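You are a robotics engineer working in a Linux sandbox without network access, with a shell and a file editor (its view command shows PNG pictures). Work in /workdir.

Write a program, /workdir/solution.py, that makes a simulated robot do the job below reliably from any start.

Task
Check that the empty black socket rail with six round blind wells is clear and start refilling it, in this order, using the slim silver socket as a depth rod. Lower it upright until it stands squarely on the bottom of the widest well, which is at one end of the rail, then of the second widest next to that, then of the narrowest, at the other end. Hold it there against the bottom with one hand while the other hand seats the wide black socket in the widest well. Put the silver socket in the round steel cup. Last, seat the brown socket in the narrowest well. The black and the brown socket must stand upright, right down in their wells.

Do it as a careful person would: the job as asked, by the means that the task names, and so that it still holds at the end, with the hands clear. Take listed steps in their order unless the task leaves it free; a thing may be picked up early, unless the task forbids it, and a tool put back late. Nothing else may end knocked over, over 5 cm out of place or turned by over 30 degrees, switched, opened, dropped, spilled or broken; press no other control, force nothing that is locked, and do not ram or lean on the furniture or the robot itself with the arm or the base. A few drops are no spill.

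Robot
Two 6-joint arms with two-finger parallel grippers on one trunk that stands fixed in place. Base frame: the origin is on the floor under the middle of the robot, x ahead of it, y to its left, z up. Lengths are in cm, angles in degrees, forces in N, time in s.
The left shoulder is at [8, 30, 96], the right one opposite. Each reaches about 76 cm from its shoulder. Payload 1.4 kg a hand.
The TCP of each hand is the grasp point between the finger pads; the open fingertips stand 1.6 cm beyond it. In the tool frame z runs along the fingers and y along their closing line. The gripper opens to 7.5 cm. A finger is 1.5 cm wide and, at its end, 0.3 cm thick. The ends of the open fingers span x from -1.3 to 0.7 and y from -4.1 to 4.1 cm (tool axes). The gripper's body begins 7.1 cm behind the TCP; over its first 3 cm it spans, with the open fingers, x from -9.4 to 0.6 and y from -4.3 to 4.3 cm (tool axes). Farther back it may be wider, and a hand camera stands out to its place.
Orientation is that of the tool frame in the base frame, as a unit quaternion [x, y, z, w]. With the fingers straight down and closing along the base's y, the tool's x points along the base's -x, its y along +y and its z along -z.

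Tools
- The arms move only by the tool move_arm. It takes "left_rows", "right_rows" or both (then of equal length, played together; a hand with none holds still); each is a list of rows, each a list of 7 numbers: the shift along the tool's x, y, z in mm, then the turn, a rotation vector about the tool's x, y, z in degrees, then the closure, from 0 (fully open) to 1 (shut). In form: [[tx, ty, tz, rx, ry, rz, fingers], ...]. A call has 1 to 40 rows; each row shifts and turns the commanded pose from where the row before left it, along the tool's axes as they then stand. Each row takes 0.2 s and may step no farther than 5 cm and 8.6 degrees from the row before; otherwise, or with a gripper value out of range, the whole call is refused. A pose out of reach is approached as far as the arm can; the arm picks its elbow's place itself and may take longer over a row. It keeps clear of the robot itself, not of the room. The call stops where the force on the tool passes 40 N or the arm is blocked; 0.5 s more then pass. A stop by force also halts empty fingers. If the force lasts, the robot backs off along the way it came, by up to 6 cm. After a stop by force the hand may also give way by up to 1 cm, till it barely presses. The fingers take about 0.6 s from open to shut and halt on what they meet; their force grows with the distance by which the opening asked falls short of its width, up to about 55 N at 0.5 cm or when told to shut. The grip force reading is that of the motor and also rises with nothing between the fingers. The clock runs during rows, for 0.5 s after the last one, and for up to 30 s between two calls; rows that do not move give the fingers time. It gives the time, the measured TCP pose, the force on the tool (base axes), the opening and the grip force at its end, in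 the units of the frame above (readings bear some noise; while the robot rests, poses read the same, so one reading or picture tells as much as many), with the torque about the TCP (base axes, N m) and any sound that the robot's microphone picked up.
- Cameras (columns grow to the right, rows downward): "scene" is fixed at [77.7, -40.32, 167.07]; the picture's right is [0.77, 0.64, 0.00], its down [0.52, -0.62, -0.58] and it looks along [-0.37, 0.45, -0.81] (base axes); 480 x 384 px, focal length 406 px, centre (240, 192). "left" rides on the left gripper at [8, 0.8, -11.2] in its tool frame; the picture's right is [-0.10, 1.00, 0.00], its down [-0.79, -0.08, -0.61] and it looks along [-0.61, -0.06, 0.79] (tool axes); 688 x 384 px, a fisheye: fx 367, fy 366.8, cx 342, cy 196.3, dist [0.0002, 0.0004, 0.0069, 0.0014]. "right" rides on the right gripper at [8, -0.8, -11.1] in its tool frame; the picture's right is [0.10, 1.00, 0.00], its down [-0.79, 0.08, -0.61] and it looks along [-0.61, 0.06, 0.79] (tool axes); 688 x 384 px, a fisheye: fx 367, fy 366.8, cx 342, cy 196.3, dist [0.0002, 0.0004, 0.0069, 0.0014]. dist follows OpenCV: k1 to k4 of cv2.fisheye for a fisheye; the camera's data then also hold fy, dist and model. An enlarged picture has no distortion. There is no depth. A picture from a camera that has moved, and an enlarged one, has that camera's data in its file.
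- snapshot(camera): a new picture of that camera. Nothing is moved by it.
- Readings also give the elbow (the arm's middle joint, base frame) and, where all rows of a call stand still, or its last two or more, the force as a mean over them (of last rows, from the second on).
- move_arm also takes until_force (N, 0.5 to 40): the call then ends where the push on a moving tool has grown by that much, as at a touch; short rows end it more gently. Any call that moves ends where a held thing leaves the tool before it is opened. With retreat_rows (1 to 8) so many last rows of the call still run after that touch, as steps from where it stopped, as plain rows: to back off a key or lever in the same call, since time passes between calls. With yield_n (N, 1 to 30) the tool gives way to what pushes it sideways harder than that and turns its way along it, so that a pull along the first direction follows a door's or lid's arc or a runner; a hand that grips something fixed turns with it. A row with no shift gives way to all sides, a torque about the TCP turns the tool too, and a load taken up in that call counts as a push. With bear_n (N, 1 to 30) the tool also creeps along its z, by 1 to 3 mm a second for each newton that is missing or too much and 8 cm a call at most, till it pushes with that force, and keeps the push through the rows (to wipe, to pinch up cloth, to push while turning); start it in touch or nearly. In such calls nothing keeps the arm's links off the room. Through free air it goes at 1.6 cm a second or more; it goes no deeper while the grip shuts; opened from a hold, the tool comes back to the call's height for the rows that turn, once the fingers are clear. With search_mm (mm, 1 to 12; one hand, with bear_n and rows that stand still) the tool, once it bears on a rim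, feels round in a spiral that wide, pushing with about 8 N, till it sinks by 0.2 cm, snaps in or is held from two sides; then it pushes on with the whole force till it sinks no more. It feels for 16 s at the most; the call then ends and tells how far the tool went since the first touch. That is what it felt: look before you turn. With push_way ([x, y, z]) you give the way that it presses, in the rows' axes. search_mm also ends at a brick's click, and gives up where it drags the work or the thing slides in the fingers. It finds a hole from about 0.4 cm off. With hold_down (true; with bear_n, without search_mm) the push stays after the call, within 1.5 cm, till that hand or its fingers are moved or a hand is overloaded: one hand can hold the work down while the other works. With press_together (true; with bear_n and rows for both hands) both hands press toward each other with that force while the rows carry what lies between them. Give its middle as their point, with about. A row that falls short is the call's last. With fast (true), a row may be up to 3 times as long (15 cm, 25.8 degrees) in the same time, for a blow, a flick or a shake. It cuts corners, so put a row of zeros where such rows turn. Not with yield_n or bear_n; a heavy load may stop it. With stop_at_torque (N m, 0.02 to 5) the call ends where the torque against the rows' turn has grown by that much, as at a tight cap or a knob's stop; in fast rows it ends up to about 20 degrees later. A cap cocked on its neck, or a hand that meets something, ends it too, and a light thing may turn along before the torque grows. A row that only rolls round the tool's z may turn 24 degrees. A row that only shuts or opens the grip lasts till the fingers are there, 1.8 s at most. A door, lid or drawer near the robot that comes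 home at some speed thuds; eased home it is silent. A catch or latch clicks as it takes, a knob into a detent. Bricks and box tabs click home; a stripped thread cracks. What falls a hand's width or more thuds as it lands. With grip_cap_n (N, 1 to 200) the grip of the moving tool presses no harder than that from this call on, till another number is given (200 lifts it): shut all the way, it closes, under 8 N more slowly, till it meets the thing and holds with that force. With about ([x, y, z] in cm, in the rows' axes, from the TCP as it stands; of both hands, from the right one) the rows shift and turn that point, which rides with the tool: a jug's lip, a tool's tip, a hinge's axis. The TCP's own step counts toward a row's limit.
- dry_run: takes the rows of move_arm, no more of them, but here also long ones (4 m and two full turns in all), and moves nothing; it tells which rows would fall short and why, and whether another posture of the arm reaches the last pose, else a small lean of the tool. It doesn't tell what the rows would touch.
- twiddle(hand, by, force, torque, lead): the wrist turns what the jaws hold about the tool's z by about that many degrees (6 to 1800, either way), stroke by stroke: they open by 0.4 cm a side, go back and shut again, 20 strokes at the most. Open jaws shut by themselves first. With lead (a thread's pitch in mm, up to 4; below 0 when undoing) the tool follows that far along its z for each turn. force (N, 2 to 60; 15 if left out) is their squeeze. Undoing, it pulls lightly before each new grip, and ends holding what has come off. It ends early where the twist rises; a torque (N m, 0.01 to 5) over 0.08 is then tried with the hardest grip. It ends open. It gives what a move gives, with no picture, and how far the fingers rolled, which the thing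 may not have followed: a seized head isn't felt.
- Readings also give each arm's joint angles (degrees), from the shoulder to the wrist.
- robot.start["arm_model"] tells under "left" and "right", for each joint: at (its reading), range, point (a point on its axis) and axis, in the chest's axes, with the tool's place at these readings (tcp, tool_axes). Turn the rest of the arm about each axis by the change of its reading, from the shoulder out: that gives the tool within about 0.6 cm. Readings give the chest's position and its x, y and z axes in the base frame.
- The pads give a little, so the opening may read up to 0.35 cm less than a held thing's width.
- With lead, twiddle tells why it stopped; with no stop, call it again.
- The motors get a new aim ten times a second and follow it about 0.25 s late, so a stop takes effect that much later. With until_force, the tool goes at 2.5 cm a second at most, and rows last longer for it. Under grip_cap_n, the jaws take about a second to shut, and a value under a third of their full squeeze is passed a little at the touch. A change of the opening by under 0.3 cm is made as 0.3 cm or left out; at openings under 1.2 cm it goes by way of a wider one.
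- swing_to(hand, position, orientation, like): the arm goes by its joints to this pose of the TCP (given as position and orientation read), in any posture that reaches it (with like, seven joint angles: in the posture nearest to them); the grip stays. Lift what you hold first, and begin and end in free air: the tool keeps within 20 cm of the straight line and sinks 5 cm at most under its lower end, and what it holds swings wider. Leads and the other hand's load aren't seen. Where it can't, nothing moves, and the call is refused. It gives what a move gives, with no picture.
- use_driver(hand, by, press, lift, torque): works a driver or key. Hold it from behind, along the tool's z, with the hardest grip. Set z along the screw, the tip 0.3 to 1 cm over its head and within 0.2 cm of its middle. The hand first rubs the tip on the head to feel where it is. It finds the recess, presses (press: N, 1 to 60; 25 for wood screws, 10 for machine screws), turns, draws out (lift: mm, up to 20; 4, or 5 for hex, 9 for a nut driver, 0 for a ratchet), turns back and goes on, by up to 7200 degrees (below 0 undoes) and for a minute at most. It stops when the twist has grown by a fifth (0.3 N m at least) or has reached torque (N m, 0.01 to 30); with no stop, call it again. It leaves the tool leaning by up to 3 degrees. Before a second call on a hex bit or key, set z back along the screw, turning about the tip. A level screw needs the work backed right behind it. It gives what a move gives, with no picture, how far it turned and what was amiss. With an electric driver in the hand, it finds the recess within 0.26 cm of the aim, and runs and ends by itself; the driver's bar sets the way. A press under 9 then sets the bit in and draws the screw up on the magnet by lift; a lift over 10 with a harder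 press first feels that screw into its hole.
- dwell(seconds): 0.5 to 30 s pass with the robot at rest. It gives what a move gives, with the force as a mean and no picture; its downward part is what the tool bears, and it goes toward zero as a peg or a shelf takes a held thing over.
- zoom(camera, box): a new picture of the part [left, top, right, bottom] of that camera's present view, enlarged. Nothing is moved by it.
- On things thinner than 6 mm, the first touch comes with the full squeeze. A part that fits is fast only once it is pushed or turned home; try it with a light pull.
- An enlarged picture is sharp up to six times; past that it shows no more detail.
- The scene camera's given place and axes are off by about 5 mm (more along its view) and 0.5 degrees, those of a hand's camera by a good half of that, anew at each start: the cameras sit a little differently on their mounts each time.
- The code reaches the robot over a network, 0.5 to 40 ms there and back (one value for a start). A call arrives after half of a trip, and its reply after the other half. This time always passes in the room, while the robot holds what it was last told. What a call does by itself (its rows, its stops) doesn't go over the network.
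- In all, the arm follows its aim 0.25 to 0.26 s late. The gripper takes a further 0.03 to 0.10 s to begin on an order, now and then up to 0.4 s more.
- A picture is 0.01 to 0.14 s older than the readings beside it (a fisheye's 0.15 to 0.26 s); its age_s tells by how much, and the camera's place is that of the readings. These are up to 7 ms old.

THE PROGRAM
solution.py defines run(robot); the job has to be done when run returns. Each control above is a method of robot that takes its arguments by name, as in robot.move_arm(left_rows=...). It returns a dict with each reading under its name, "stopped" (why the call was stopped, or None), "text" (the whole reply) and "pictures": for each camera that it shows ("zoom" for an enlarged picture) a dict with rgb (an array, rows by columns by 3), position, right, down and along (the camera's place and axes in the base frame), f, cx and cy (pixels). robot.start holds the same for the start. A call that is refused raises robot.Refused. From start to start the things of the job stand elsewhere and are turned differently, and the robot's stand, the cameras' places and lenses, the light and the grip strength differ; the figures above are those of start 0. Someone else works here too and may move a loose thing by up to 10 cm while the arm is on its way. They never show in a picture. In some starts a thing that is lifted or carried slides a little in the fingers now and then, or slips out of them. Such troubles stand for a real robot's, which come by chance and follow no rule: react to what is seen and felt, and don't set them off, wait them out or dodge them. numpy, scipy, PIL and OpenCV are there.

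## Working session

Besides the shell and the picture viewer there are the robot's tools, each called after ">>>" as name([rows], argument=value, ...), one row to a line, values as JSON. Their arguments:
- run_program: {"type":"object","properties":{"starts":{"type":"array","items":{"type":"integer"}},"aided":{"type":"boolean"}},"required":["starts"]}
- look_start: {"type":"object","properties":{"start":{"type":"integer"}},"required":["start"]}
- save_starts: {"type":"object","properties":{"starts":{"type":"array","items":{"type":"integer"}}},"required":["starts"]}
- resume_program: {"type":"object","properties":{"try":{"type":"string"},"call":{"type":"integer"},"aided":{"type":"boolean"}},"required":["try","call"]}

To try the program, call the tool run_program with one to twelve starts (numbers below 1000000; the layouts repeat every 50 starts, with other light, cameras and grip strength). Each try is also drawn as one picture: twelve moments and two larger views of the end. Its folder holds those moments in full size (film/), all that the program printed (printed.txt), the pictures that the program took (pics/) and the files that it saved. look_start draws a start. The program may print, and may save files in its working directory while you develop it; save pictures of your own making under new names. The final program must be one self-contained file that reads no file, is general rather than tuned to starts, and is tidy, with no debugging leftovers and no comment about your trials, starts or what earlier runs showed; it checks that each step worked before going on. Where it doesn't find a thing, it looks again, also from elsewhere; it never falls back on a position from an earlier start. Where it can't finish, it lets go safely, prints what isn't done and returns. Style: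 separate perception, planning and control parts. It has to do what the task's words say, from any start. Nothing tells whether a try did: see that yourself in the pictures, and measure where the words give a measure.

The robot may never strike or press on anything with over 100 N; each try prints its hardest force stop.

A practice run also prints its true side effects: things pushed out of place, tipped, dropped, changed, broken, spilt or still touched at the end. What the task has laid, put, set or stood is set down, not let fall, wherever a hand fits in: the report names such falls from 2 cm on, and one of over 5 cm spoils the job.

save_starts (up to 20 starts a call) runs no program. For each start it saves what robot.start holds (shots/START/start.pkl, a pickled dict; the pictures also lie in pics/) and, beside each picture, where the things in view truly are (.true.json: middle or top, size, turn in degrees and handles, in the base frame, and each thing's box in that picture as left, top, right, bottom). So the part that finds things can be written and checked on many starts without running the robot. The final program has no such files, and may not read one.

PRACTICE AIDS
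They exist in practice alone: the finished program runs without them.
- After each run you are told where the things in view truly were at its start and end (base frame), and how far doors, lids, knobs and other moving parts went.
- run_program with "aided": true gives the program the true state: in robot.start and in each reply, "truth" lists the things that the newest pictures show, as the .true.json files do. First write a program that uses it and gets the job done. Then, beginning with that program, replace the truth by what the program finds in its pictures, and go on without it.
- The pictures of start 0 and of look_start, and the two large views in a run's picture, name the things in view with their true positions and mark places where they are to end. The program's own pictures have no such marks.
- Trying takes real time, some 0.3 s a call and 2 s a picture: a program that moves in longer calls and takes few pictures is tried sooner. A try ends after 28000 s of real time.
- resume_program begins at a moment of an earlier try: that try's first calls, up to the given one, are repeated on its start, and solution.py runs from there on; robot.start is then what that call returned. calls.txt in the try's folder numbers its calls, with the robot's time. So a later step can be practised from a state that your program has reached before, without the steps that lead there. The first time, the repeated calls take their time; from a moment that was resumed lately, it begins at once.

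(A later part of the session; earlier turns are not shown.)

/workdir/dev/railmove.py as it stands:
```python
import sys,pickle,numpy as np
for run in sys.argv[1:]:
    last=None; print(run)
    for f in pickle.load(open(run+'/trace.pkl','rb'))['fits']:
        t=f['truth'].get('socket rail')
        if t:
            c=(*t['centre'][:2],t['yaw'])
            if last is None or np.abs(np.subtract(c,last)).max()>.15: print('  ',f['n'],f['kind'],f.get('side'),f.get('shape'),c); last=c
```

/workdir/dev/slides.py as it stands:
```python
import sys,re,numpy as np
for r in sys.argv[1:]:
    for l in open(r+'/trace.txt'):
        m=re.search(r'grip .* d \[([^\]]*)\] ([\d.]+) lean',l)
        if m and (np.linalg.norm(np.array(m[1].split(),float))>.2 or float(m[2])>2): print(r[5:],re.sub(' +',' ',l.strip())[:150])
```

>>> run_program(starts=[13,3,6,15,16,18,19,20], aided=true)

```text
start 13: the program ran to its end; ended at 363 s after 332 calls; force stops 0; side effects: none; picture: runs/018_start13/film.png
truly, at the start (base frame, cm): deep socket middle [37.8, -9.9, 88.5], turned 110.0 degrees; 21 mm well of the 14 to 21 mm rail top [62.0, 1.9, 86.4], turned -120.0 degrees; 19 mm well of the 14 to 21 mm rail top [60.2, -1.2, 86.4], turned -120.0 degrees; 14 mm well of the 14 to 21 mm rail top [53.8, -12.3, 86.4], turned -120.0 degrees; impact socket middle [38.1, 14.8, 87.5], turned 126.0 degrees; steel parts cup middle [67.5, -22.0, 88.5], turned -7.0 degrees; wrench socket middle [41.4, -15.0, 88.0], turned -77.0 degrees; box of staples middle [41.5, 31.0, 87.7], turned -80.0 degrees; angle iron middle [39.5, -41.3, 87.5], turned -90.0 degrees; wire wheel eye shield middle [43.4, 39.5, 107.3], turned to -0.0 degrees (shut 0.0, open 70.0); grinder switch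 middle [46.1, 51.0, 89.6], turned to -0.0 degrees (shut 0.0, open 50.0); wire wheel middle [53.0, 39.5, 98.5], turned to 0.0 degrees (shut 0.0, open 360.0); tape measure middle [53.9, -51.8, 89.5], turned -50.0 degrees; socket rail middle [58.0, -5.0, 87.1], turned -120.0 degrees; grinding wheel middle [53.0, 62.5, 98.5], turned to 0.0 degrees (shut 0.0, open 360.0)
truly, at the end (base frame, cm): deep socket middle [67.6, -22.2, 88.8], turned 82.0 degrees; 21 mm well of the 14 to 21 mm rail top [62.0, 1.7, 86.4], turned -120.0 degrees; 19 mm well of the 14 to 21 mm rail top [60.2, -1.4, 86.4], turned -120.0 degrees; 14 mm well of the 14 to 21 mm rail top [53.7, -12.5, 86.4], turned -120.0 degrees; impact socket middle [62.1, 1.8, 87.9], turned 107.0 degrees; steel parts cup middle [67.5, -22.0, 88.5], turned -7.0 degrees; wrench socket middle [53.8, -12.7, 88.4], turned -80.0 degrees; wire wheel eye shield middle [43.4, 39.5, 107.3], turned to -0.0 degrees (shut 0.0, open 70.0); box of staples middle [41.5, 31.0, 87.7], turned -80.0 degrees; angle iron middle [39.5, -41.3, 87.5], turned -90.0 degrees; wire wheel middle [53.0, 39.5, 98.5], turned to 0.0 degrees (shut 0.0, open 360.0); grinder switch middle [46.1, 51.0, 89.6], turned to -0.0 degrees (shut 0.0, open 50.0); tape measure middle [53.9, -51.8, 89.5], turned -50.0 degrees; grinding wheel middle [53.0, 62.5, 98.5], turned to 0.0 degrees (shut 0.0, open 360.0); socket rail middle [58.0, -5.2, 87.1], turned -120.0 degrees
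truly, parts that move: wire wheel eye shield turns from 0 (shut) to 70 (open) degrees: -0 at the start, -0 to -0 on the way, -0 at the end; grinder switch turns from 0 (shut) to 50 (open) degrees: -0 at the start, -0 to -0 on the way, -0 at the end; wire wheel turns from 0 (shut) to 360 (open) degrees: 0 at the start, 0 to 0 on the way, 0 at the end; grinding wheel turns from 0 (shut) to 360 (open) degrees: 0 at the start, 0 to 0 on the way, 0 at the end
184 Mishap: the black socket is not where it was.

start 3: the program ran to its end; ended at 318 s after 309 calls; force stops 0; side effects: none; picture: runs/018_start3/film.png
truly, at the start (base frame, cm): deep socket middle [41.9, -1.5, 88.5], turned 161.0 degrees; 21 mm well of the 14 to 21 mm rail top [62.0, 1.9, 86.4], turned -120.0 degrees; 19 mm well of the 14 to 21 mm rail top [60.2, -1.2, 86.4], turned -120.0 degrees; 14 mm well of the 14 to 21 mm rail top [53.8, -12.3, 86.4], turned -120.0 degrees; impact socket middle [39.1, 3.1, 87.5], turned -121.0 degrees; steel parts cup middle [54.6, -34.6, 88.5], turned 76.0 degrees; wrench socket middle [55.4, -22.2, 88.0], turned -141.0 degrees; box of staples middle [41.5, 31.0, 87.7], turned -80.0 degrees; angle iron middle [39.5, -41.3, 87.5], turned -90.0 degrees; grinder switch middle [46.1, 51.0, 89.6], turned to -0.0 degrees (shut 0.0, open 50.0); wire wheel middle [53.0, 39.5, 98.5], turned to 0.0 degrees (shut 0.0, open 360.0); tape measure middle [53.9, -51.8, 89.5], turned -50.0 degrees; socket rail middle [58.0, -5.0, 87.1], turned -120.0 degrees; grinding wheel middle [53.0, 62.5, 98.5], turned to 0.0 degrees (shut 0.0, open 360.0)
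truly, at the end (base frame, cm): deep socket middle [54.5, -34.8, 88.8], turned 120.0 degrees; 21 mm well of the 14 to 21 mm rail top [62.0, 2.0, 86.4], turned -120.0 degrees; 19 mm well of the 14 to 21 mm rail top [60.2, -1.2, 86.4], turned -120.0 degrees; 14 mm well of the 14 to 21 mm rail top [53.9, -12.3, 86.4], turned -120.0 degrees; impact socket middle [61.9, 1.9, 87.9], turned -134.0 degrees; steel parts cup middle [54.6, -34.6, 88.5], turned 76.0 degrees; wrench socket middle [53.9, -12.2, 88.4], turned -129.0 degrees; wire wheel eye shield middle [43.4, 39.5, 107.3], turned to -0.0 degrees (shut 0.0, open 70.0); box of staples middle [41.5, 31.0, 87.7], turned -80.0 degrees; angle iron middle [39.5, -41.3, 87.5], turned -90.0 degrees; wire wheel middle [53.0, 39.5, 98.5], turned to 0.0 degrees (shut 0.0, open 360.0); grinder switch middle [46.1, 51.0, 89.6], turned to -0.0 degrees (shut 0.0, open 50.0); tape measure middle [53.9, -51.8, 89.5], turned -50.0 degrees; socket rail middle [58.1, -5.0, 87.1], turned -120.0 degrees; grinding wheel middle [53.0, 62.5, 98.5], turned to 0.0 degrees (shut 0.0, open 360.0)
truly, parts that move: grinder switch turns from 0 (shut) to 50 (open) degrees: -0 at the start, -0 to -0 on the way, -0 at the end; wire wheel turns from 0 (shut) to 360 (open) degrees: 0 at the start, 0 to 0 on the way, 0 at the end; grinding wheel turns from 0 (shut) to 360 (open) degrees: 0 at the start, 0 to 0 on the way, 0 at the end; wire wheel eye shield turns from 0 (shut) to 70 (open) degrees: -0 at the start, -0 to -0 on the way, -0 at the end

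start 6: the program ran to its end; ended at 329 s after 318 calls; force stops 0; side effects: none; picture: runs/018_start6/film.png
truly, at the start (base frame, cm): deep socket middle [38.1, -5.8, 88.5], turned 86.0 degrees; 21 mm well of the 14 to 21 mm rail top [57.0, 6.9, 86.4], turned -120.0 degrees; 19 mm well of the 14 to 21 mm rail top [55.2, 3.8, 86.4], turned -120.0 degrees; 14 mm well of the 14 to 21 mm rail top [48.8, -7.3, 86.4], turned -120.0 degrees; impact socket middle [38.8, 21.6, 87.5], turned 58.0 degrees; steel parts cup middle [58.5, -26.4, 88.5], turned 26.0 degrees; wrench socket middle [41.6, -16.0, 88.0], turned 5.0 degrees; angle iron middle [34.5, -36.3, 87.5], turned -90.0 degrees; box of staples middle [36.5, 36.0, 87.7], turned -80.0 degrees; wire wheel middle [48.0, 44.5, 98.5], turned to 0.0 degrees (shut 0.0, open 360.0); tape measure middle [48.9, -46.8, 89.5], turned -50.0 degrees; bench grinder cord middle [75.1, 36.2, 90.0]; socket rail middle [53.0, 0.0, 87.1], turned -120.0 degrees; ratchet strap middle [76.4, -36.9, 89.5], turned -60.0 degrees; grinding wheel middle [48.0, 67.5, 98.5], turned to 0.0 degrees (shut 0.0, open 360.0); grinding wheel eye shield middle [38.4, 67.5, 107.3], turned to -0.0 degrees (shut 0.0, open 70.0)
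truly, at the end (base frame, cm): deep socket middle [58.4, -26.6, 88.8], turned 43.0 degrees; 21 mm well of the 14 to 21 mm rail top [57.2, 6.9, 86.4], turned -120.0 degrees; 19 mm well of the 14 to 21 mm rail top [55.3, 3.8, 86.4], turned -120.0 degrees; 14 mm well of the 14 to 21 mm rail top [48.9, -7.3, 86.4], turned -120.0 degrees; impact socket middle [57.3, 7.1, 87.9], turned 48.0 degrees; steel parts cup middle [58.5, -26.4, 88.5], turned 26.0 degrees; wrench socket middle [48.9, -7.4, 88.4], turned 10.0 degrees; wire wheel eye shield middle [38.4, 44.5, 107.3], turned to -0.0 degrees (shut 0.0, open 70.0); angle iron middle [34.5, -36.3, 87.5], turned -90.0 degrees; box of staples middle [36.5, 36.0, 87.7], turned -80.0 degrees; wire wheel middle [48.0, 44.5, 98.5], turned to 0.0 degrees (shut 0.0, open 360.0); tape measure middle [48.9, -46.8, 89.5], turned -50.0 degrees; grinding wheel eye shield middle [38.4, 67.5, 107.3], turned to -0.0 degrees (shut 0.0, open 70.0); socket rail middle [53.2, 0.0, 87.1], turned -120.0 degrees; grinding wheel middle [48.0, 67.5, 98.5], turned to 0.0 degrees (shut 0.0, open 360.0)
truly, parts that move: wire wheel turns from 0 (shut) to 360 (open) degrees: 0 at the start, 0 to 0 on the way, 0 at the end; grinding wheel turns from 0 (shut) to 360 (open) degrees: 0 at the start, 0 to 0 on the way, 0 at the end; grinding wheel eye shield turns from 0 (shut) to 70 (open) degrees: -0 at the start, -0 to -0 on the way, -0 at the end; wire wheel eye shield turns from 0 (shut) to 70 (open) degrees: -0 at the start, -0 to -0 on the way, -0 at the end

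start 15: the program ran to its end; ended at 349 s after 330 calls; force stops 0; side effects: none; picture: runs/018_start15/film.png
truly, at the start (base frame, cm): deep socket middle [53.0, 12.4, 88.5], turned 47.0 degrees; 21 mm well of the 14 to 21 mm rail top [62.0, 6.9, 86.4], turned -120.0 degrees; 19 mm well of the 14 to 21 mm rail top [60.2, 3.8, 86.4], turned -120.0 degrees; 14 mm well of the 14 to 21 mm rail top [53.8, -7.3, 86.4], turned -120.0 degrees; impact socket middle [43.5, 16.2, 87.5], turned -10.0 degrees; steel parts cup middle [66.5, -20.5, 88.5], turned -148.0 degrees; wrench socket middle [42.8, -12.2, 88.0], turned -168.0 degrees; angle iron middle [39.5, -36.3, 87.5], turned -90.0 degrees; box of staples middle [41.5, 36.0, 87.7], turned -80.0 degrees; wire wheel eye shield middle [43.4, 44.5, 107.3], turned to -0.0 degrees (shut 0.0, open 70.0); wire wheel middle [53.0, 44.5, 98.5], turned to 0.0 degrees (shut 0.0, open 360.0); tape measure middle [53.9, -46.8, 89.5], turned -50.0 degrees; grinder switch middle [46.1, 56.0, 89.6], turned to -0.0 degrees (shut 0.0, open 50.0); socket rail middle [58.0, 0.0, 87.1], turned -120.0 degrees; grinding wheel middle [53.0, 67.5, 98.5], turned to 0.0 degrees (shut 0.0, open 360.0)
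truly, at the end (base frame, cm): deep socket middle [66.7, -20.7, 88.8], turned 10.0 degrees; 21 mm well of the 14 to 21 mm rail top [62.1, 6.8, 86.4], turned -120.0 degrees; 19 mm well of the 14 to 21 mm rail top [60.3, 3.6, 86.4], turned -120.0 degrees; 14 mm well of the 14 to 21 mm rail top [53.8, -7.5, 86.4], turned -120.0 degrees; impact socket middle [62.0, 6.8, 87.9], turned -18.0 degrees; steel parts cup middle [66.5, -20.5, 88.5], turned -148.0 degrees; wrench socket middle [53.8, -7.5, 88.4], turned -167.0 degrees; wire wheel eye shield middle [43.4, 44.5, 107.3], turned to -0.0 degrees (shut 0.0, open 70.0); angle iron middle [39.5, -36.3, 87.5], turned -90.0 degrees; box of staples middle [41.5, 36.0, 87.7], turned -80.0 degrees; wire wheel middle [53.0, 44.5, 98.5], turned to 0.0 degrees (shut 0.0, open 360.0); tape measure middle [53.9, -46.8, 89.5], turned -50.0 degrees; grinder switch middle [46.1, 56.0, 89.6], turned to -0.0 degrees (shut 0.0, open 50.0); socket rail middle [58.1, -0.2, 87.1], turned -120.0 degrees; grinding wheel middle [53.0, 67.5, 98.5], turned to 0.0 degrees (shut 0.0, open 360.0)
truly, parts that move: wire wheel eye shield turns from 0 (shut) to 70 (open) degrees: -0 at the start, -0 to -0 on the way, -0 at the end; wire wheel turns from 0 (shut) to 360 (open) degrees: 0 at the start, 0 to 0 on the way, 0 at the end; grinder switch turns from 0 (shut) to 50 (open) degrees: -0 at the start, -0 to -0 on the way, -0 at the end; grinding wheel turns from 0 (shut) to 360 (open) degrees: 0 at the start, 0 to 0 on the way, 0 at the end; grinding wheel eye shield turns from 0 (shut) to 70 (open) degrees: -0 at the start, -0 to -0 on the way, -0 at the end
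178 Mishap: the black socket is not where it was.

start 16: the program ran to its end; ended at 329 s after 310 calls; force stops 0; side effects: none; picture: runs/018_start16/film.png
truly, at the start (base frame, cm): deep socket middle [43.7, 6.9, 88.5], turned 130.0 degrees; 21 mm well of the 14 to 21 mm rail top [62.0, 16.9, 86.4], turned -120.0 degrees; 19 mm well of the 14 to 21 mm rail top [60.2, 13.8, 86.4], turned -120.0 degrees; 14 mm well of the 14 to 21 mm rail top [53.8, 2.7, 86.4], turned -120.0 degrees; impact socket middle [39.9, 20.9, 87.5], turned -161.0 degrees; steel parts cup middle [63.6, -18.2, 88.5], turned 49.0 degrees; wrench socket middle [61.4, -6.6, 88.0], turned 57.0 degrees; angle iron middle [39.5, -26.3, 87.5], turned -90.0 degrees; box of staples middle [41.5, 46.0, 87.7], turned -80.0 degrees; tape measure middle [53.9, -36.8, 89.5], turned -50.0 degrees; socket rail middle [58.0, 10.0, 87.1], turned -120.0 degrees; wire wheel middle [53.0, 54.5, 98.5], turned to 0.0 degrees (shut 0.0, open 360.0); wire wheel eye shield middle [43.4, 54.5, 107.3], turned to -0.0 degrees (shut 0.0, open 70.0); grinder switch middle [46.1, 66.0, 89.6], turned to -0.0 degrees (shut 0.0, open 50.0); bench grinder cord middle [80.1, 46.2, 90.0]
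truly, at the end (base frame, cm): deep socket middle [63.9, -18.3, 88.8], turned 95.0 degrees; 21 mm well of the 14 to 21 mm rail top [62.1, 16.9, 86.4], turned -120.0 degrees; 19 mm well of the 14 to 21 mm rail top [60.3, 13.8, 86.4], turned -120.0 degrees; 14 mm well of the 14 to 21 mm rail top [53.8, 2.7, 86.4], turned -120.0 degrees; impact socket middle [62.3, 17.0, 87.9], turned -158.0 degrees; steel parts cup middle [63.7, -18.4, 88.5], turned 50.0 degrees; wrench socket middle [53.8, 2.8, 88.4], turned 70.0 degrees; angle iron middle [39.5, -26.3, 87.5], turned -90.0 degrees; box of staples middle [41.5, 46.0, 87.7], turned -80.0 degrees; wire wheel eye shield middle [43.4, 54.5, 107.3], turned to -0.0 degrees (shut 0.0, open 70.0); tape measure middle [53.9, -36.8, 89.5], turned -50.0 degrees; wire wheel middle [53.0, 54.5, 98.5], turned to 0.0 degrees (shut 0.0, open 360.0); socket rail middle [58.1, 10.0, 87.1], turned -120.0 degrees; grinder switch middle [46.1, 66.0, 89.6], turned to -0.0 degrees (shut 0.0, open 50.0)
truly, parts that move: wire wheel turns from 0 (shut) to 360 (open) degrees: 0 at the start, 0 to 0 on the way, 0 at the end; wire wheel eye shield turns from 0 (shut) to 70 (open) degrees: -0 at the start, -0 to -0 on the way, -0 at the end; grinder switch turns from 0 (shut) to 50 (open) degrees: -0 at the start, -0 to -0 on the way, -0 at the end

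start 18: the program ran to its end; ended at 379 s after 365 calls; force stops 0; side effects: none; picture: runs/018_start18/film.png
truly, at the start (base frame, cm): deep socket middle [40.4, 7.6, 88.5], turned -58.0 degrees; 21 mm well of the 14 to 21 mm rail top [62.0, 6.9, 86.4], turned -120.0 degrees; 19 mm well of the 14 to 21 mm rail top [60.2, 3.8, 86.4], turned -120.0 degrees; 14 mm well of the 14 to 21 mm rail top [53.8, -7.3, 86.4], turned -120.0 degrees; impact socket middle [60.9, 18.7, 87.5], turned -82.0 degrees; steel parts cup middle [62.2, -28.2, 88.5], turned 101.0 degrees; wrench socket middle [44.1, -7.9, 88.0], turned -107.0 degrees; angle iron middle [39.5, -36.3, 87.5], turned -90.0 degrees; box of staples middle [41.5, 36.0, 87.7], turned -80.0 degrees; wire wheel eye shield middle [43.4, 44.5, 107.3], turned to -0.0 degrees (shut 0.0, open 70.0); wire wheel middle [53.0, 44.5, 98.5], turned to 0.0 degrees (shut 0.0, open 360.0); tape measure middle [53.9, -46.8, 89.5], turned -50.0 degrees; grinder switch middle [46.1, 56.0, 89.6], turned to -0.0 degrees (shut 0.0, open 50.0); socket rail middle [58.0, 0.0, 87.1], turned -120.0 degrees
truly, at the end (base frame, cm): deep socket middle [61.9, -28.1, 88.8], turned -107.0 degrees; 21 mm well of the 14 to 21 mm rail top [62.2, 6.9, 86.4], turned -120.0 degrees; 19 mm well of the 14 to 21 mm rail top [60.4, 3.8, 86.4], turned -120.0 degrees; 14 mm well of the 14 to 21 mm rail top [53.9, -7.3, 86.4], turned -120.0 degrees; impact socket middle [62.3, 6.7, 87.9], turned -91.0 degrees; steel parts cup middle [62.2, -28.2, 88.5], turned 101.0 degrees; wrench socket middle [54.1, -7.2, 88.4], turned -113.0 degrees; wire wheel eye shield middle [43.4, 44.5, 107.3], turned to -0.0 degrees (shut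 0.0, open 70.0); angle iron middle [39.5, -36.3, 87.5], turned -90.0 degrees; box of staples middle [41.5, 36.0, 87.7], turned -80.0 degrees; wire wheel middle [53.0, 44.5, 98.5], turned to 0.0 degrees (shut 0.0, open 360.0); tape measure middle [53.9, -46.8, 89.5], turned -50.0 degrees; grinder switch middle [46.1, 56.0, 89.6], turned to -0.0 degrees (shut 0.0, open 50.0); socket rail middle [58.2, 0.0, 87.1], turned -120.0 degrees
truly, parts that move: wire wheel eye shield turns from 0 (shut) to 70 (open) degrees: -0 at the start, -0 to -0 on the way, -0 at the end; wire wheel turns from 0 (shut) to 360 (open) degrees: 0 at the start, 0 to 0 on the way, 0 at the end; grinder switch turns from 0 (shut) to 50 (open) degrees: -0 at the start, -0 to -0 on the way, -0 at the end

start 19: the program ran to its end; ended at 407 s after 374 calls; force stops 0; side effects: none; picture: runs/018_start19/film.png
truly, at the start (base frame, cm): deep socket middle [47.4, 3.4, 88.5], turned 156.0 degrees; 21 mm well of the 14 to 21 mm rail top [67.0, 6.9, 86.4], turned -120.0 degrees; 19 mm well of the 14 to 21 mm rail top [65.2, 3.8, 86.4], turned -120.0 degrees; 14 mm well of the 14 to 21 mm rail top [58.8, -7.3, 86.4], turned -120.0 degrees; impact socket middle [68.2, 16.5, 87.5], turned -162.0 degrees; steel parts cup middle [72.0, -18.5, 88.5], turned -168.0 degrees; wrench socket middle [51.5, -22.8, 88.0], turned 53.0 degrees; angle iron middle [44.5, -36.3, 87.5], turned -90.0 degrees; box of staples middle [46.5, 36.0, 87.7], turned -80.0 degrees; wire wheel eye shield middle [48.4, 44.5, 107.3], turned to -0.0 degrees (shut 0.0, open 70.0); wire wheel middle [58.0, 44.5, 98.5], turned to 0.0 degrees (shut 0.0, open 360.0); tape measure middle [58.9, -46.8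, 89.5], turned -50.0 degrees; grinder switch middle [51.1, 56.0, 89.6], turned to -0.0 degrees (shut 0.0, open 50.0); socket rail middle [63.0, 0.0, 87.1], turned -120.0 degrees
truly, at the end (base frame, cm): deep socket middle [71.8, -18.6, 88.8], turned 81.0 degrees; 21 mm well of the 14 to 21 mm rail top [66.6, 7.2, 86.4], turned -118.0 degrees; 19 mm well of the 14 to 21 mm rail top [64.9, 4.0, 86.4], turned -118.0 degrees; 14 mm well of the 14 to 21 mm rail top [58.9, -7.3, 86.4], turned -118.0 degrees; impact socket middle [66.8, 7.2, 87.9], turned -169.0 degrees; steel parts cup middle [72.0, -18.5, 88.5], turned -168.0 degrees; wrench socket middle [59.1, -7.4, 88.4], turned 71.0 degrees; angle iron middle [44.5, -36.3, 87.5], turned -90.0 degrees; wire wheel eye shield middle [48.4, 44.5, 107.3], turned to -0.0 degrees (shut 0.0, open 70.0); box of staples middle [46.5, 36.0, 87.7], turned -80.0 degrees; wire wheel middle [58.0, 44.5, 98.5], turned to 0.0 degrees (shut 0.0, open 360.0); grinder switch middle [51.1, 56.0, 89.6], turned to -0.0 degrees (shut 0.0, open 50.0); tape measure middle [58.9, -46.8, 89.5], turned -50.0 degrees
truly, parts that move: wire wheel eye shield turns from 0 (shut) to 70 (open) degrees: -0 at the start, -0 to -0 on the way, -0 at the end; wire wheel turns from 0 (shut) to 360 (open) degrees: 0 at the start, 0 to 0 on the way, 0 at the end; grinder switch turns from 0 (shut) to 50 (open) degrees: -0 at the start, -0 to -0 on the way, -0 at the end

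start 20: the program ran to its end; ended at 335 s after 314 calls; force stops 0; side effects: none; picture: runs/018_start20/film.png
truly, at the start (base frame, cm): deep socket middle [52.0, 3.3, 88.5], turned -19.0 degrees; 21 mm well of the 14 to 21 mm rail top [67.0, 11.9, 86.4], turned -120.0 degrees; 19 mm well of the 14 to 21 mm rail top [65.2, 8.8, 86.4], turned -120.0 degrees; 14 mm well of the 14 to 21 mm rail top [58.8, -2.3, 86.4], turned -120.0 degrees; impact socket middle [66.2, 22.7, 87.5], turned -38.0 degrees; steel parts cup middle [59.5, -25.2, 88.5], turned -113.0 degrees; wrench socket middle [49.9, -17.1, 88.0], turned -131.0 degrees; angle iron middle [44.5, -31.3, 87.5], turned -90.0 degrees; box of staples middle [46.5, 41.0, 87.7], turned -80.0 degrees; tape measure middle [58.9, -41.8, 89.5], turned -50.0 degrees; wire wheel middle [58.0, 49.5, 98.5], turned to 0.0 degrees (shut 0.0, open 360.0); grinder switch middle [51.1, 61.0, 89.6], turned to -0.0 degrees (shut 0.0, open 50.0); socket rail middle [63.0, 5.0, 87.1], turned -120.0 degrees
truly, at the end (base frame, cm): deep socket middle [59.8, -25.1, 88.8], turned -55.0 degrees; 21 mm well of the 14 to 21 mm rail top [67.3, 11.7, 86.4], turned -121.0 degrees; 19 mm well of the 14 to 21 mm rail top [65.4, 8.6, 86.4], turned -121.0 degrees; 14 mm well of the 14 to 21 mm rail top [58.8, -2.4, 86.4], turned -121.0 degrees; impact socket middle [67.3, 11.7, 87.9], turned -46.0 degrees; steel parts cup middle [59.5, -25.2, 88.5], turned -113.0 degrees; wrench socket middle [58.9, -2.5, 88.4], turned -121.0 degrees; angle iron middle [44.5, -31.3, 87.5], turned -90.0 degrees; box of staples middle [46.5, 41.0, 87.7], turned -80.0 degrees; tape measure middle [58.9, -41.8, 89.5],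 turned -50.0 degrees; wire wheel middle [58.0, 49.5, 98.5], turned to 0.0 degrees (shut 0.0, open 360.0); grinder switch middle [51.1, 61.0, 89.6], turned to -0.0 degrees (shut 0.0, open 50.0)
truly, parts that move: wire wheel turns from 0 (shut) to 360 (open) degrees: 0 at the start, 0 to 0 on the way, 0 at the end; grinder switch turns from 0 (shut) to 50 (open) degrees: -0 at the start, -0 to -0 on the way, -0 at the end
```

```bash
cd /workdir; python3 dev/slides.py runs/018* | cut -c1-130; python3 dev/railmove.py runs/018_start{19,20,18}; grep -h -E "ramp" runs/018_start{13,18,19}/trace.txt | tr '\n' ' ' | sed 's/ \+/ /g'; echo; grep -h "seat?" runs/018*/trace.txt | cut -c1-110; grep -h "END sound" runs/018*/trace.txt | sed -E 's/.*\] ([0-9]+) rel (\[[^]]*\]).*/\1 \2/' | tr '\n' ' '; grep -E "settle" runs/018_start{18,19}/trace.txt | cut -c15-110
```

```text
018_start16 280 grip r brown sc 0.15/0.65 mer 0.11/0.51 sh 0.75 w 2.11 foot [1.99 0.01 3.5 ] d [ 0.23 -0.01 0.25] 0.1 lean 0.7 tru
018_start18 138 grip r silver sc 0.42/0.80 mer 0.33/0.67 sh 0.80 w 1.36 foot [2.81 0.01 5.01] d [0.55 0.12 0.94] 1.4 lean 1.0 true
018_start20 141 grip r silver sc 0.76/0.77 mer 0.50/0.63 sh 0.86 w 1.39 foot [2.68 0. 4.47] d [0.4 0.05 0.6 ] 0.5 lean 0.2 true 0 
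018_start3 212 grip l black sc 0.37/0.62 mer 0.24/0.45 sh 0.65 w 2.99 foot [ 1.6 -0. 2.56] d [0.24 0.01 0.22] 0.3 lean 0.5 true 1 
runs/018_start19
   3 mount left fingers (63.0, 0.0, -120.0)
   240 grip left black socket (63.0, 0.1, -119.0)
   273 grip left black socket (62.8, 0.2, -118.0)
runs/018_start20
   3 mount left fingers (63.0, 5.0, -120.0)
   221 sight left socket rail (63.2, 4.9, -121.0)
runs/018_start18
   3 mount left fingers (58.0, 0.0, -120.0)
   265 sight left socket rail (58.2, 0.0, -120.0)
 41 ramp [3. 4.43] 75 ramp [4.33 4.43] 106 ramp [4.81 3. ] 150 ramp [3. 4.43] 218 ramp [3. 4.43] 255 ramp [4.33 7.2 ] 303 ramp [3. 4.43] 40 ramp [6.02 4.43] 63 ramp [4.33 4.43] 92 ramp [4.94 3. ] 179 ramp [3. 4.43] 241 ramp [3. 4.43] 268 ramp [4.33 7.2 ] 320 ramp [5.82 4.43] 37 ramp [3. 4.43] 63 ramp [4.33 4.43] 97 ramp [4.94 3. ] 146 ramp [3. 4.43] 202 ramp [3.41 5.6 ] 298 ramp [4.33 7.2 ] 343 ramp [3. 4.43] 
  252 seat? black socket sc 0.87/0.84 sh 0.41 lean 0.9 [0.09 0.04 0.  ] [True, True]
  330 seat? brown socket sc 0.60/0.21 sh 0.59 lean 1.1 [ 0.06 -0.15  0.03] [True, True]
  249 seat? black socket sc 0.74/0.74 sh 0.41 lean 0.6 [-0.05 -0.   -0.05] [True, True]
  328 seat? brown socket sc 0.52/0.36 sh 0.60 lean 0.8 [0.02 0.01 0.15] [True, True]
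  222 seat? black socket sc 0.62/0.62 sh 0.42 lean 0.7 [0.15 0.04 0.04] [True, True]
  308 seat? brown socket sc 0.51/0.50 sh 0.60 lean 0.7 [-0.2  -0.04  0.12] [True, True]
  266 seat? black socket sc 0.64/0.64 sh 0.42 lean 0.7 [ 0.03 -0.18  0.02] [True, True]
  363 seat? brown socket sc 0.58/0.58 sh 0.60 lean 1.4 [0.07 0.11 0.03] [True, True]
  295 seat? black socket sc 0.81/0.81 sh 0.42 lean 1.2 [-0.05  0.1   0.05] [True, True]
  371 seat? brown socket sc 0.70/0.69 sh 0.59 lean 0.2 [ 0.28 -0.03 -0.06] [True, True]
  222 seat? black socket sc 0.76/0.76 sh 0.41 lean 0.9 [-0.03 -0.01 -0.01] [True, True]
  312 seat? brown socket sc 0.68/0.68 sh 0.59 lean 0.4 [ 0.24 -0.01 -0.06] [True, True]
  230 seat? black socket sc 0.83/0.82 sh 0.41 lean 0.8 [-0.12 -0.13 -0.01] [True, True]
  307 seat? brown socket sc 0.61/0.60 sh 0.59 lean 1.1 [-0.04  0.11  0.03] [True, True]
  225 seat? black socket sc 0.67/0.63 sh 0.41 lean 0.4 [ 0.12  0.12 -0.02] [True, True]
  316 seat? brown socket sc 0.49/0.26 sh 0.59 lean 0.6 [-0.02 -0.08  0.01] [True, True]
2 [ 7.9  -0.29  0.4 ] 2 [ 4.32 -0.28  0.4 ] 1 [-8.41 -0.24  0.4 ] 2 [ 7.92 -0.51  0.4 ] 1 [ 4.37 -0.37  0.4 ] 1 [-8.41 -0.24  0.4 ] 1 [ 8.16 -0.14  0.4 ] 1 [ 4.32 -0.28  0.4 ] 1 [-8.37 -0.1   0.4 ] 1 [ 8.16 -0.14  0.4 ] 0 [ 4.3  -0.06  0.4 ] 1 [-8.15 -0.09  0.4 ] 1 [ 8.2 -0.   0.4] 2 [ 4.29 -0.64  0.4 ] 2 [-8.2  0.   0.4] 2 [ 8.21 -0.22  0.4 ] 2 [ 4.32 -0.28  0.4 ] 1 [-8.6  -0.11  0.4 ] 1 [7.84 0.02 0.4 ] 2 [ 4.23 -0.33  0.4 ] 1 [-8.46 -0.15  0.4 ] 1 [ 7.94 -0.15  0.4 ] 1 [ 4.3  -0.06  0.4 ] 1 [-8.6  -0.11  0.4 ] 18/trace.txt:  226 settle l 5 calls False [ 0.13 -0.04  0.31] 0.4
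18/trace.txt:  231 settle l 4 calls True [0.07 0.05 0.21] 0.2
18/trace.txt:  272 settle r 4 calls True [ 0.03 -0.04  0.  ] 0.5
18/trace.txt:  333 settle r 4 calls True [-0.03  0.05  0.29] 0.4
18/trace.txt:  340 settle r 5 calls False [0.16 0.01 0.28] 0.5
19/trace.txt:   67 settle l 4 calls True [0.08 0.01 0.08] 0.5
19/trace.txt:   71 settle l 4 calls True [ 0.08  0.06 -0.04] 0.7
19/trace.txt:  101 settle l 4 calls True [-0.04  0.    0.42] 0.5
19/trace.txt:  197 settle l 4 calls True [-0.15 -0.01 -0.03] 0.7
19/trace.txt:  222 settle l 4 calls True [-0.05  0.01 -0.05] 0.5
19/trace.txt:  239 settle l 5 calls True [ 0.01 -0.01 -0.4 ] 0.2
19/trace.txt:  254 settle l 4 calls True [-0.01  0.01 -0.27] 0.4
19/trace.txt:  272 settle l 4 calls True [0.04 0.   0.21] 1.0
```

```bash
cd /workdir && ls && wc -l src/* && cat dev/build.sh && ls runs | tail -30
```

```text
dev
pics
runs
shots
solution.py
src
start0
   30 src/00_head.py
   89 src/10_geometry.py
  156 src/20_shapes.py
  212 src/30_view.py
   59 src/40_camera.py
  231 src/50_plan.py
  125 src/60_arm.py
  312 src/70_hand.py
  173 src/80_job.py
 1387 total
#!/bin/bash
cd /workdir; cat src/*.py > dev/prog.py
if [ "$1" = final ]; then cp dev/prog.py solution.py; else cat dev/prog.py dev/trace.py $1 > solution.py; fi
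python3 -c "import ast;ast.parse(open('solution.py').read())" && wc -l dev/prog.py
015_start1
015_start2
015_start3
015_start4
015_start7
015_start9
016_start10
016_start11
016_start12
016_start13
016_start17
016_start27
016_start3
016_start5
016_start6
016_start8
017_start12
017_start13
017_start14
017_start3
017_start6
017_start8
018_start13
018_start15
018_start16
018_start18
018_start19
018_start20
018_start3
018_start6
```

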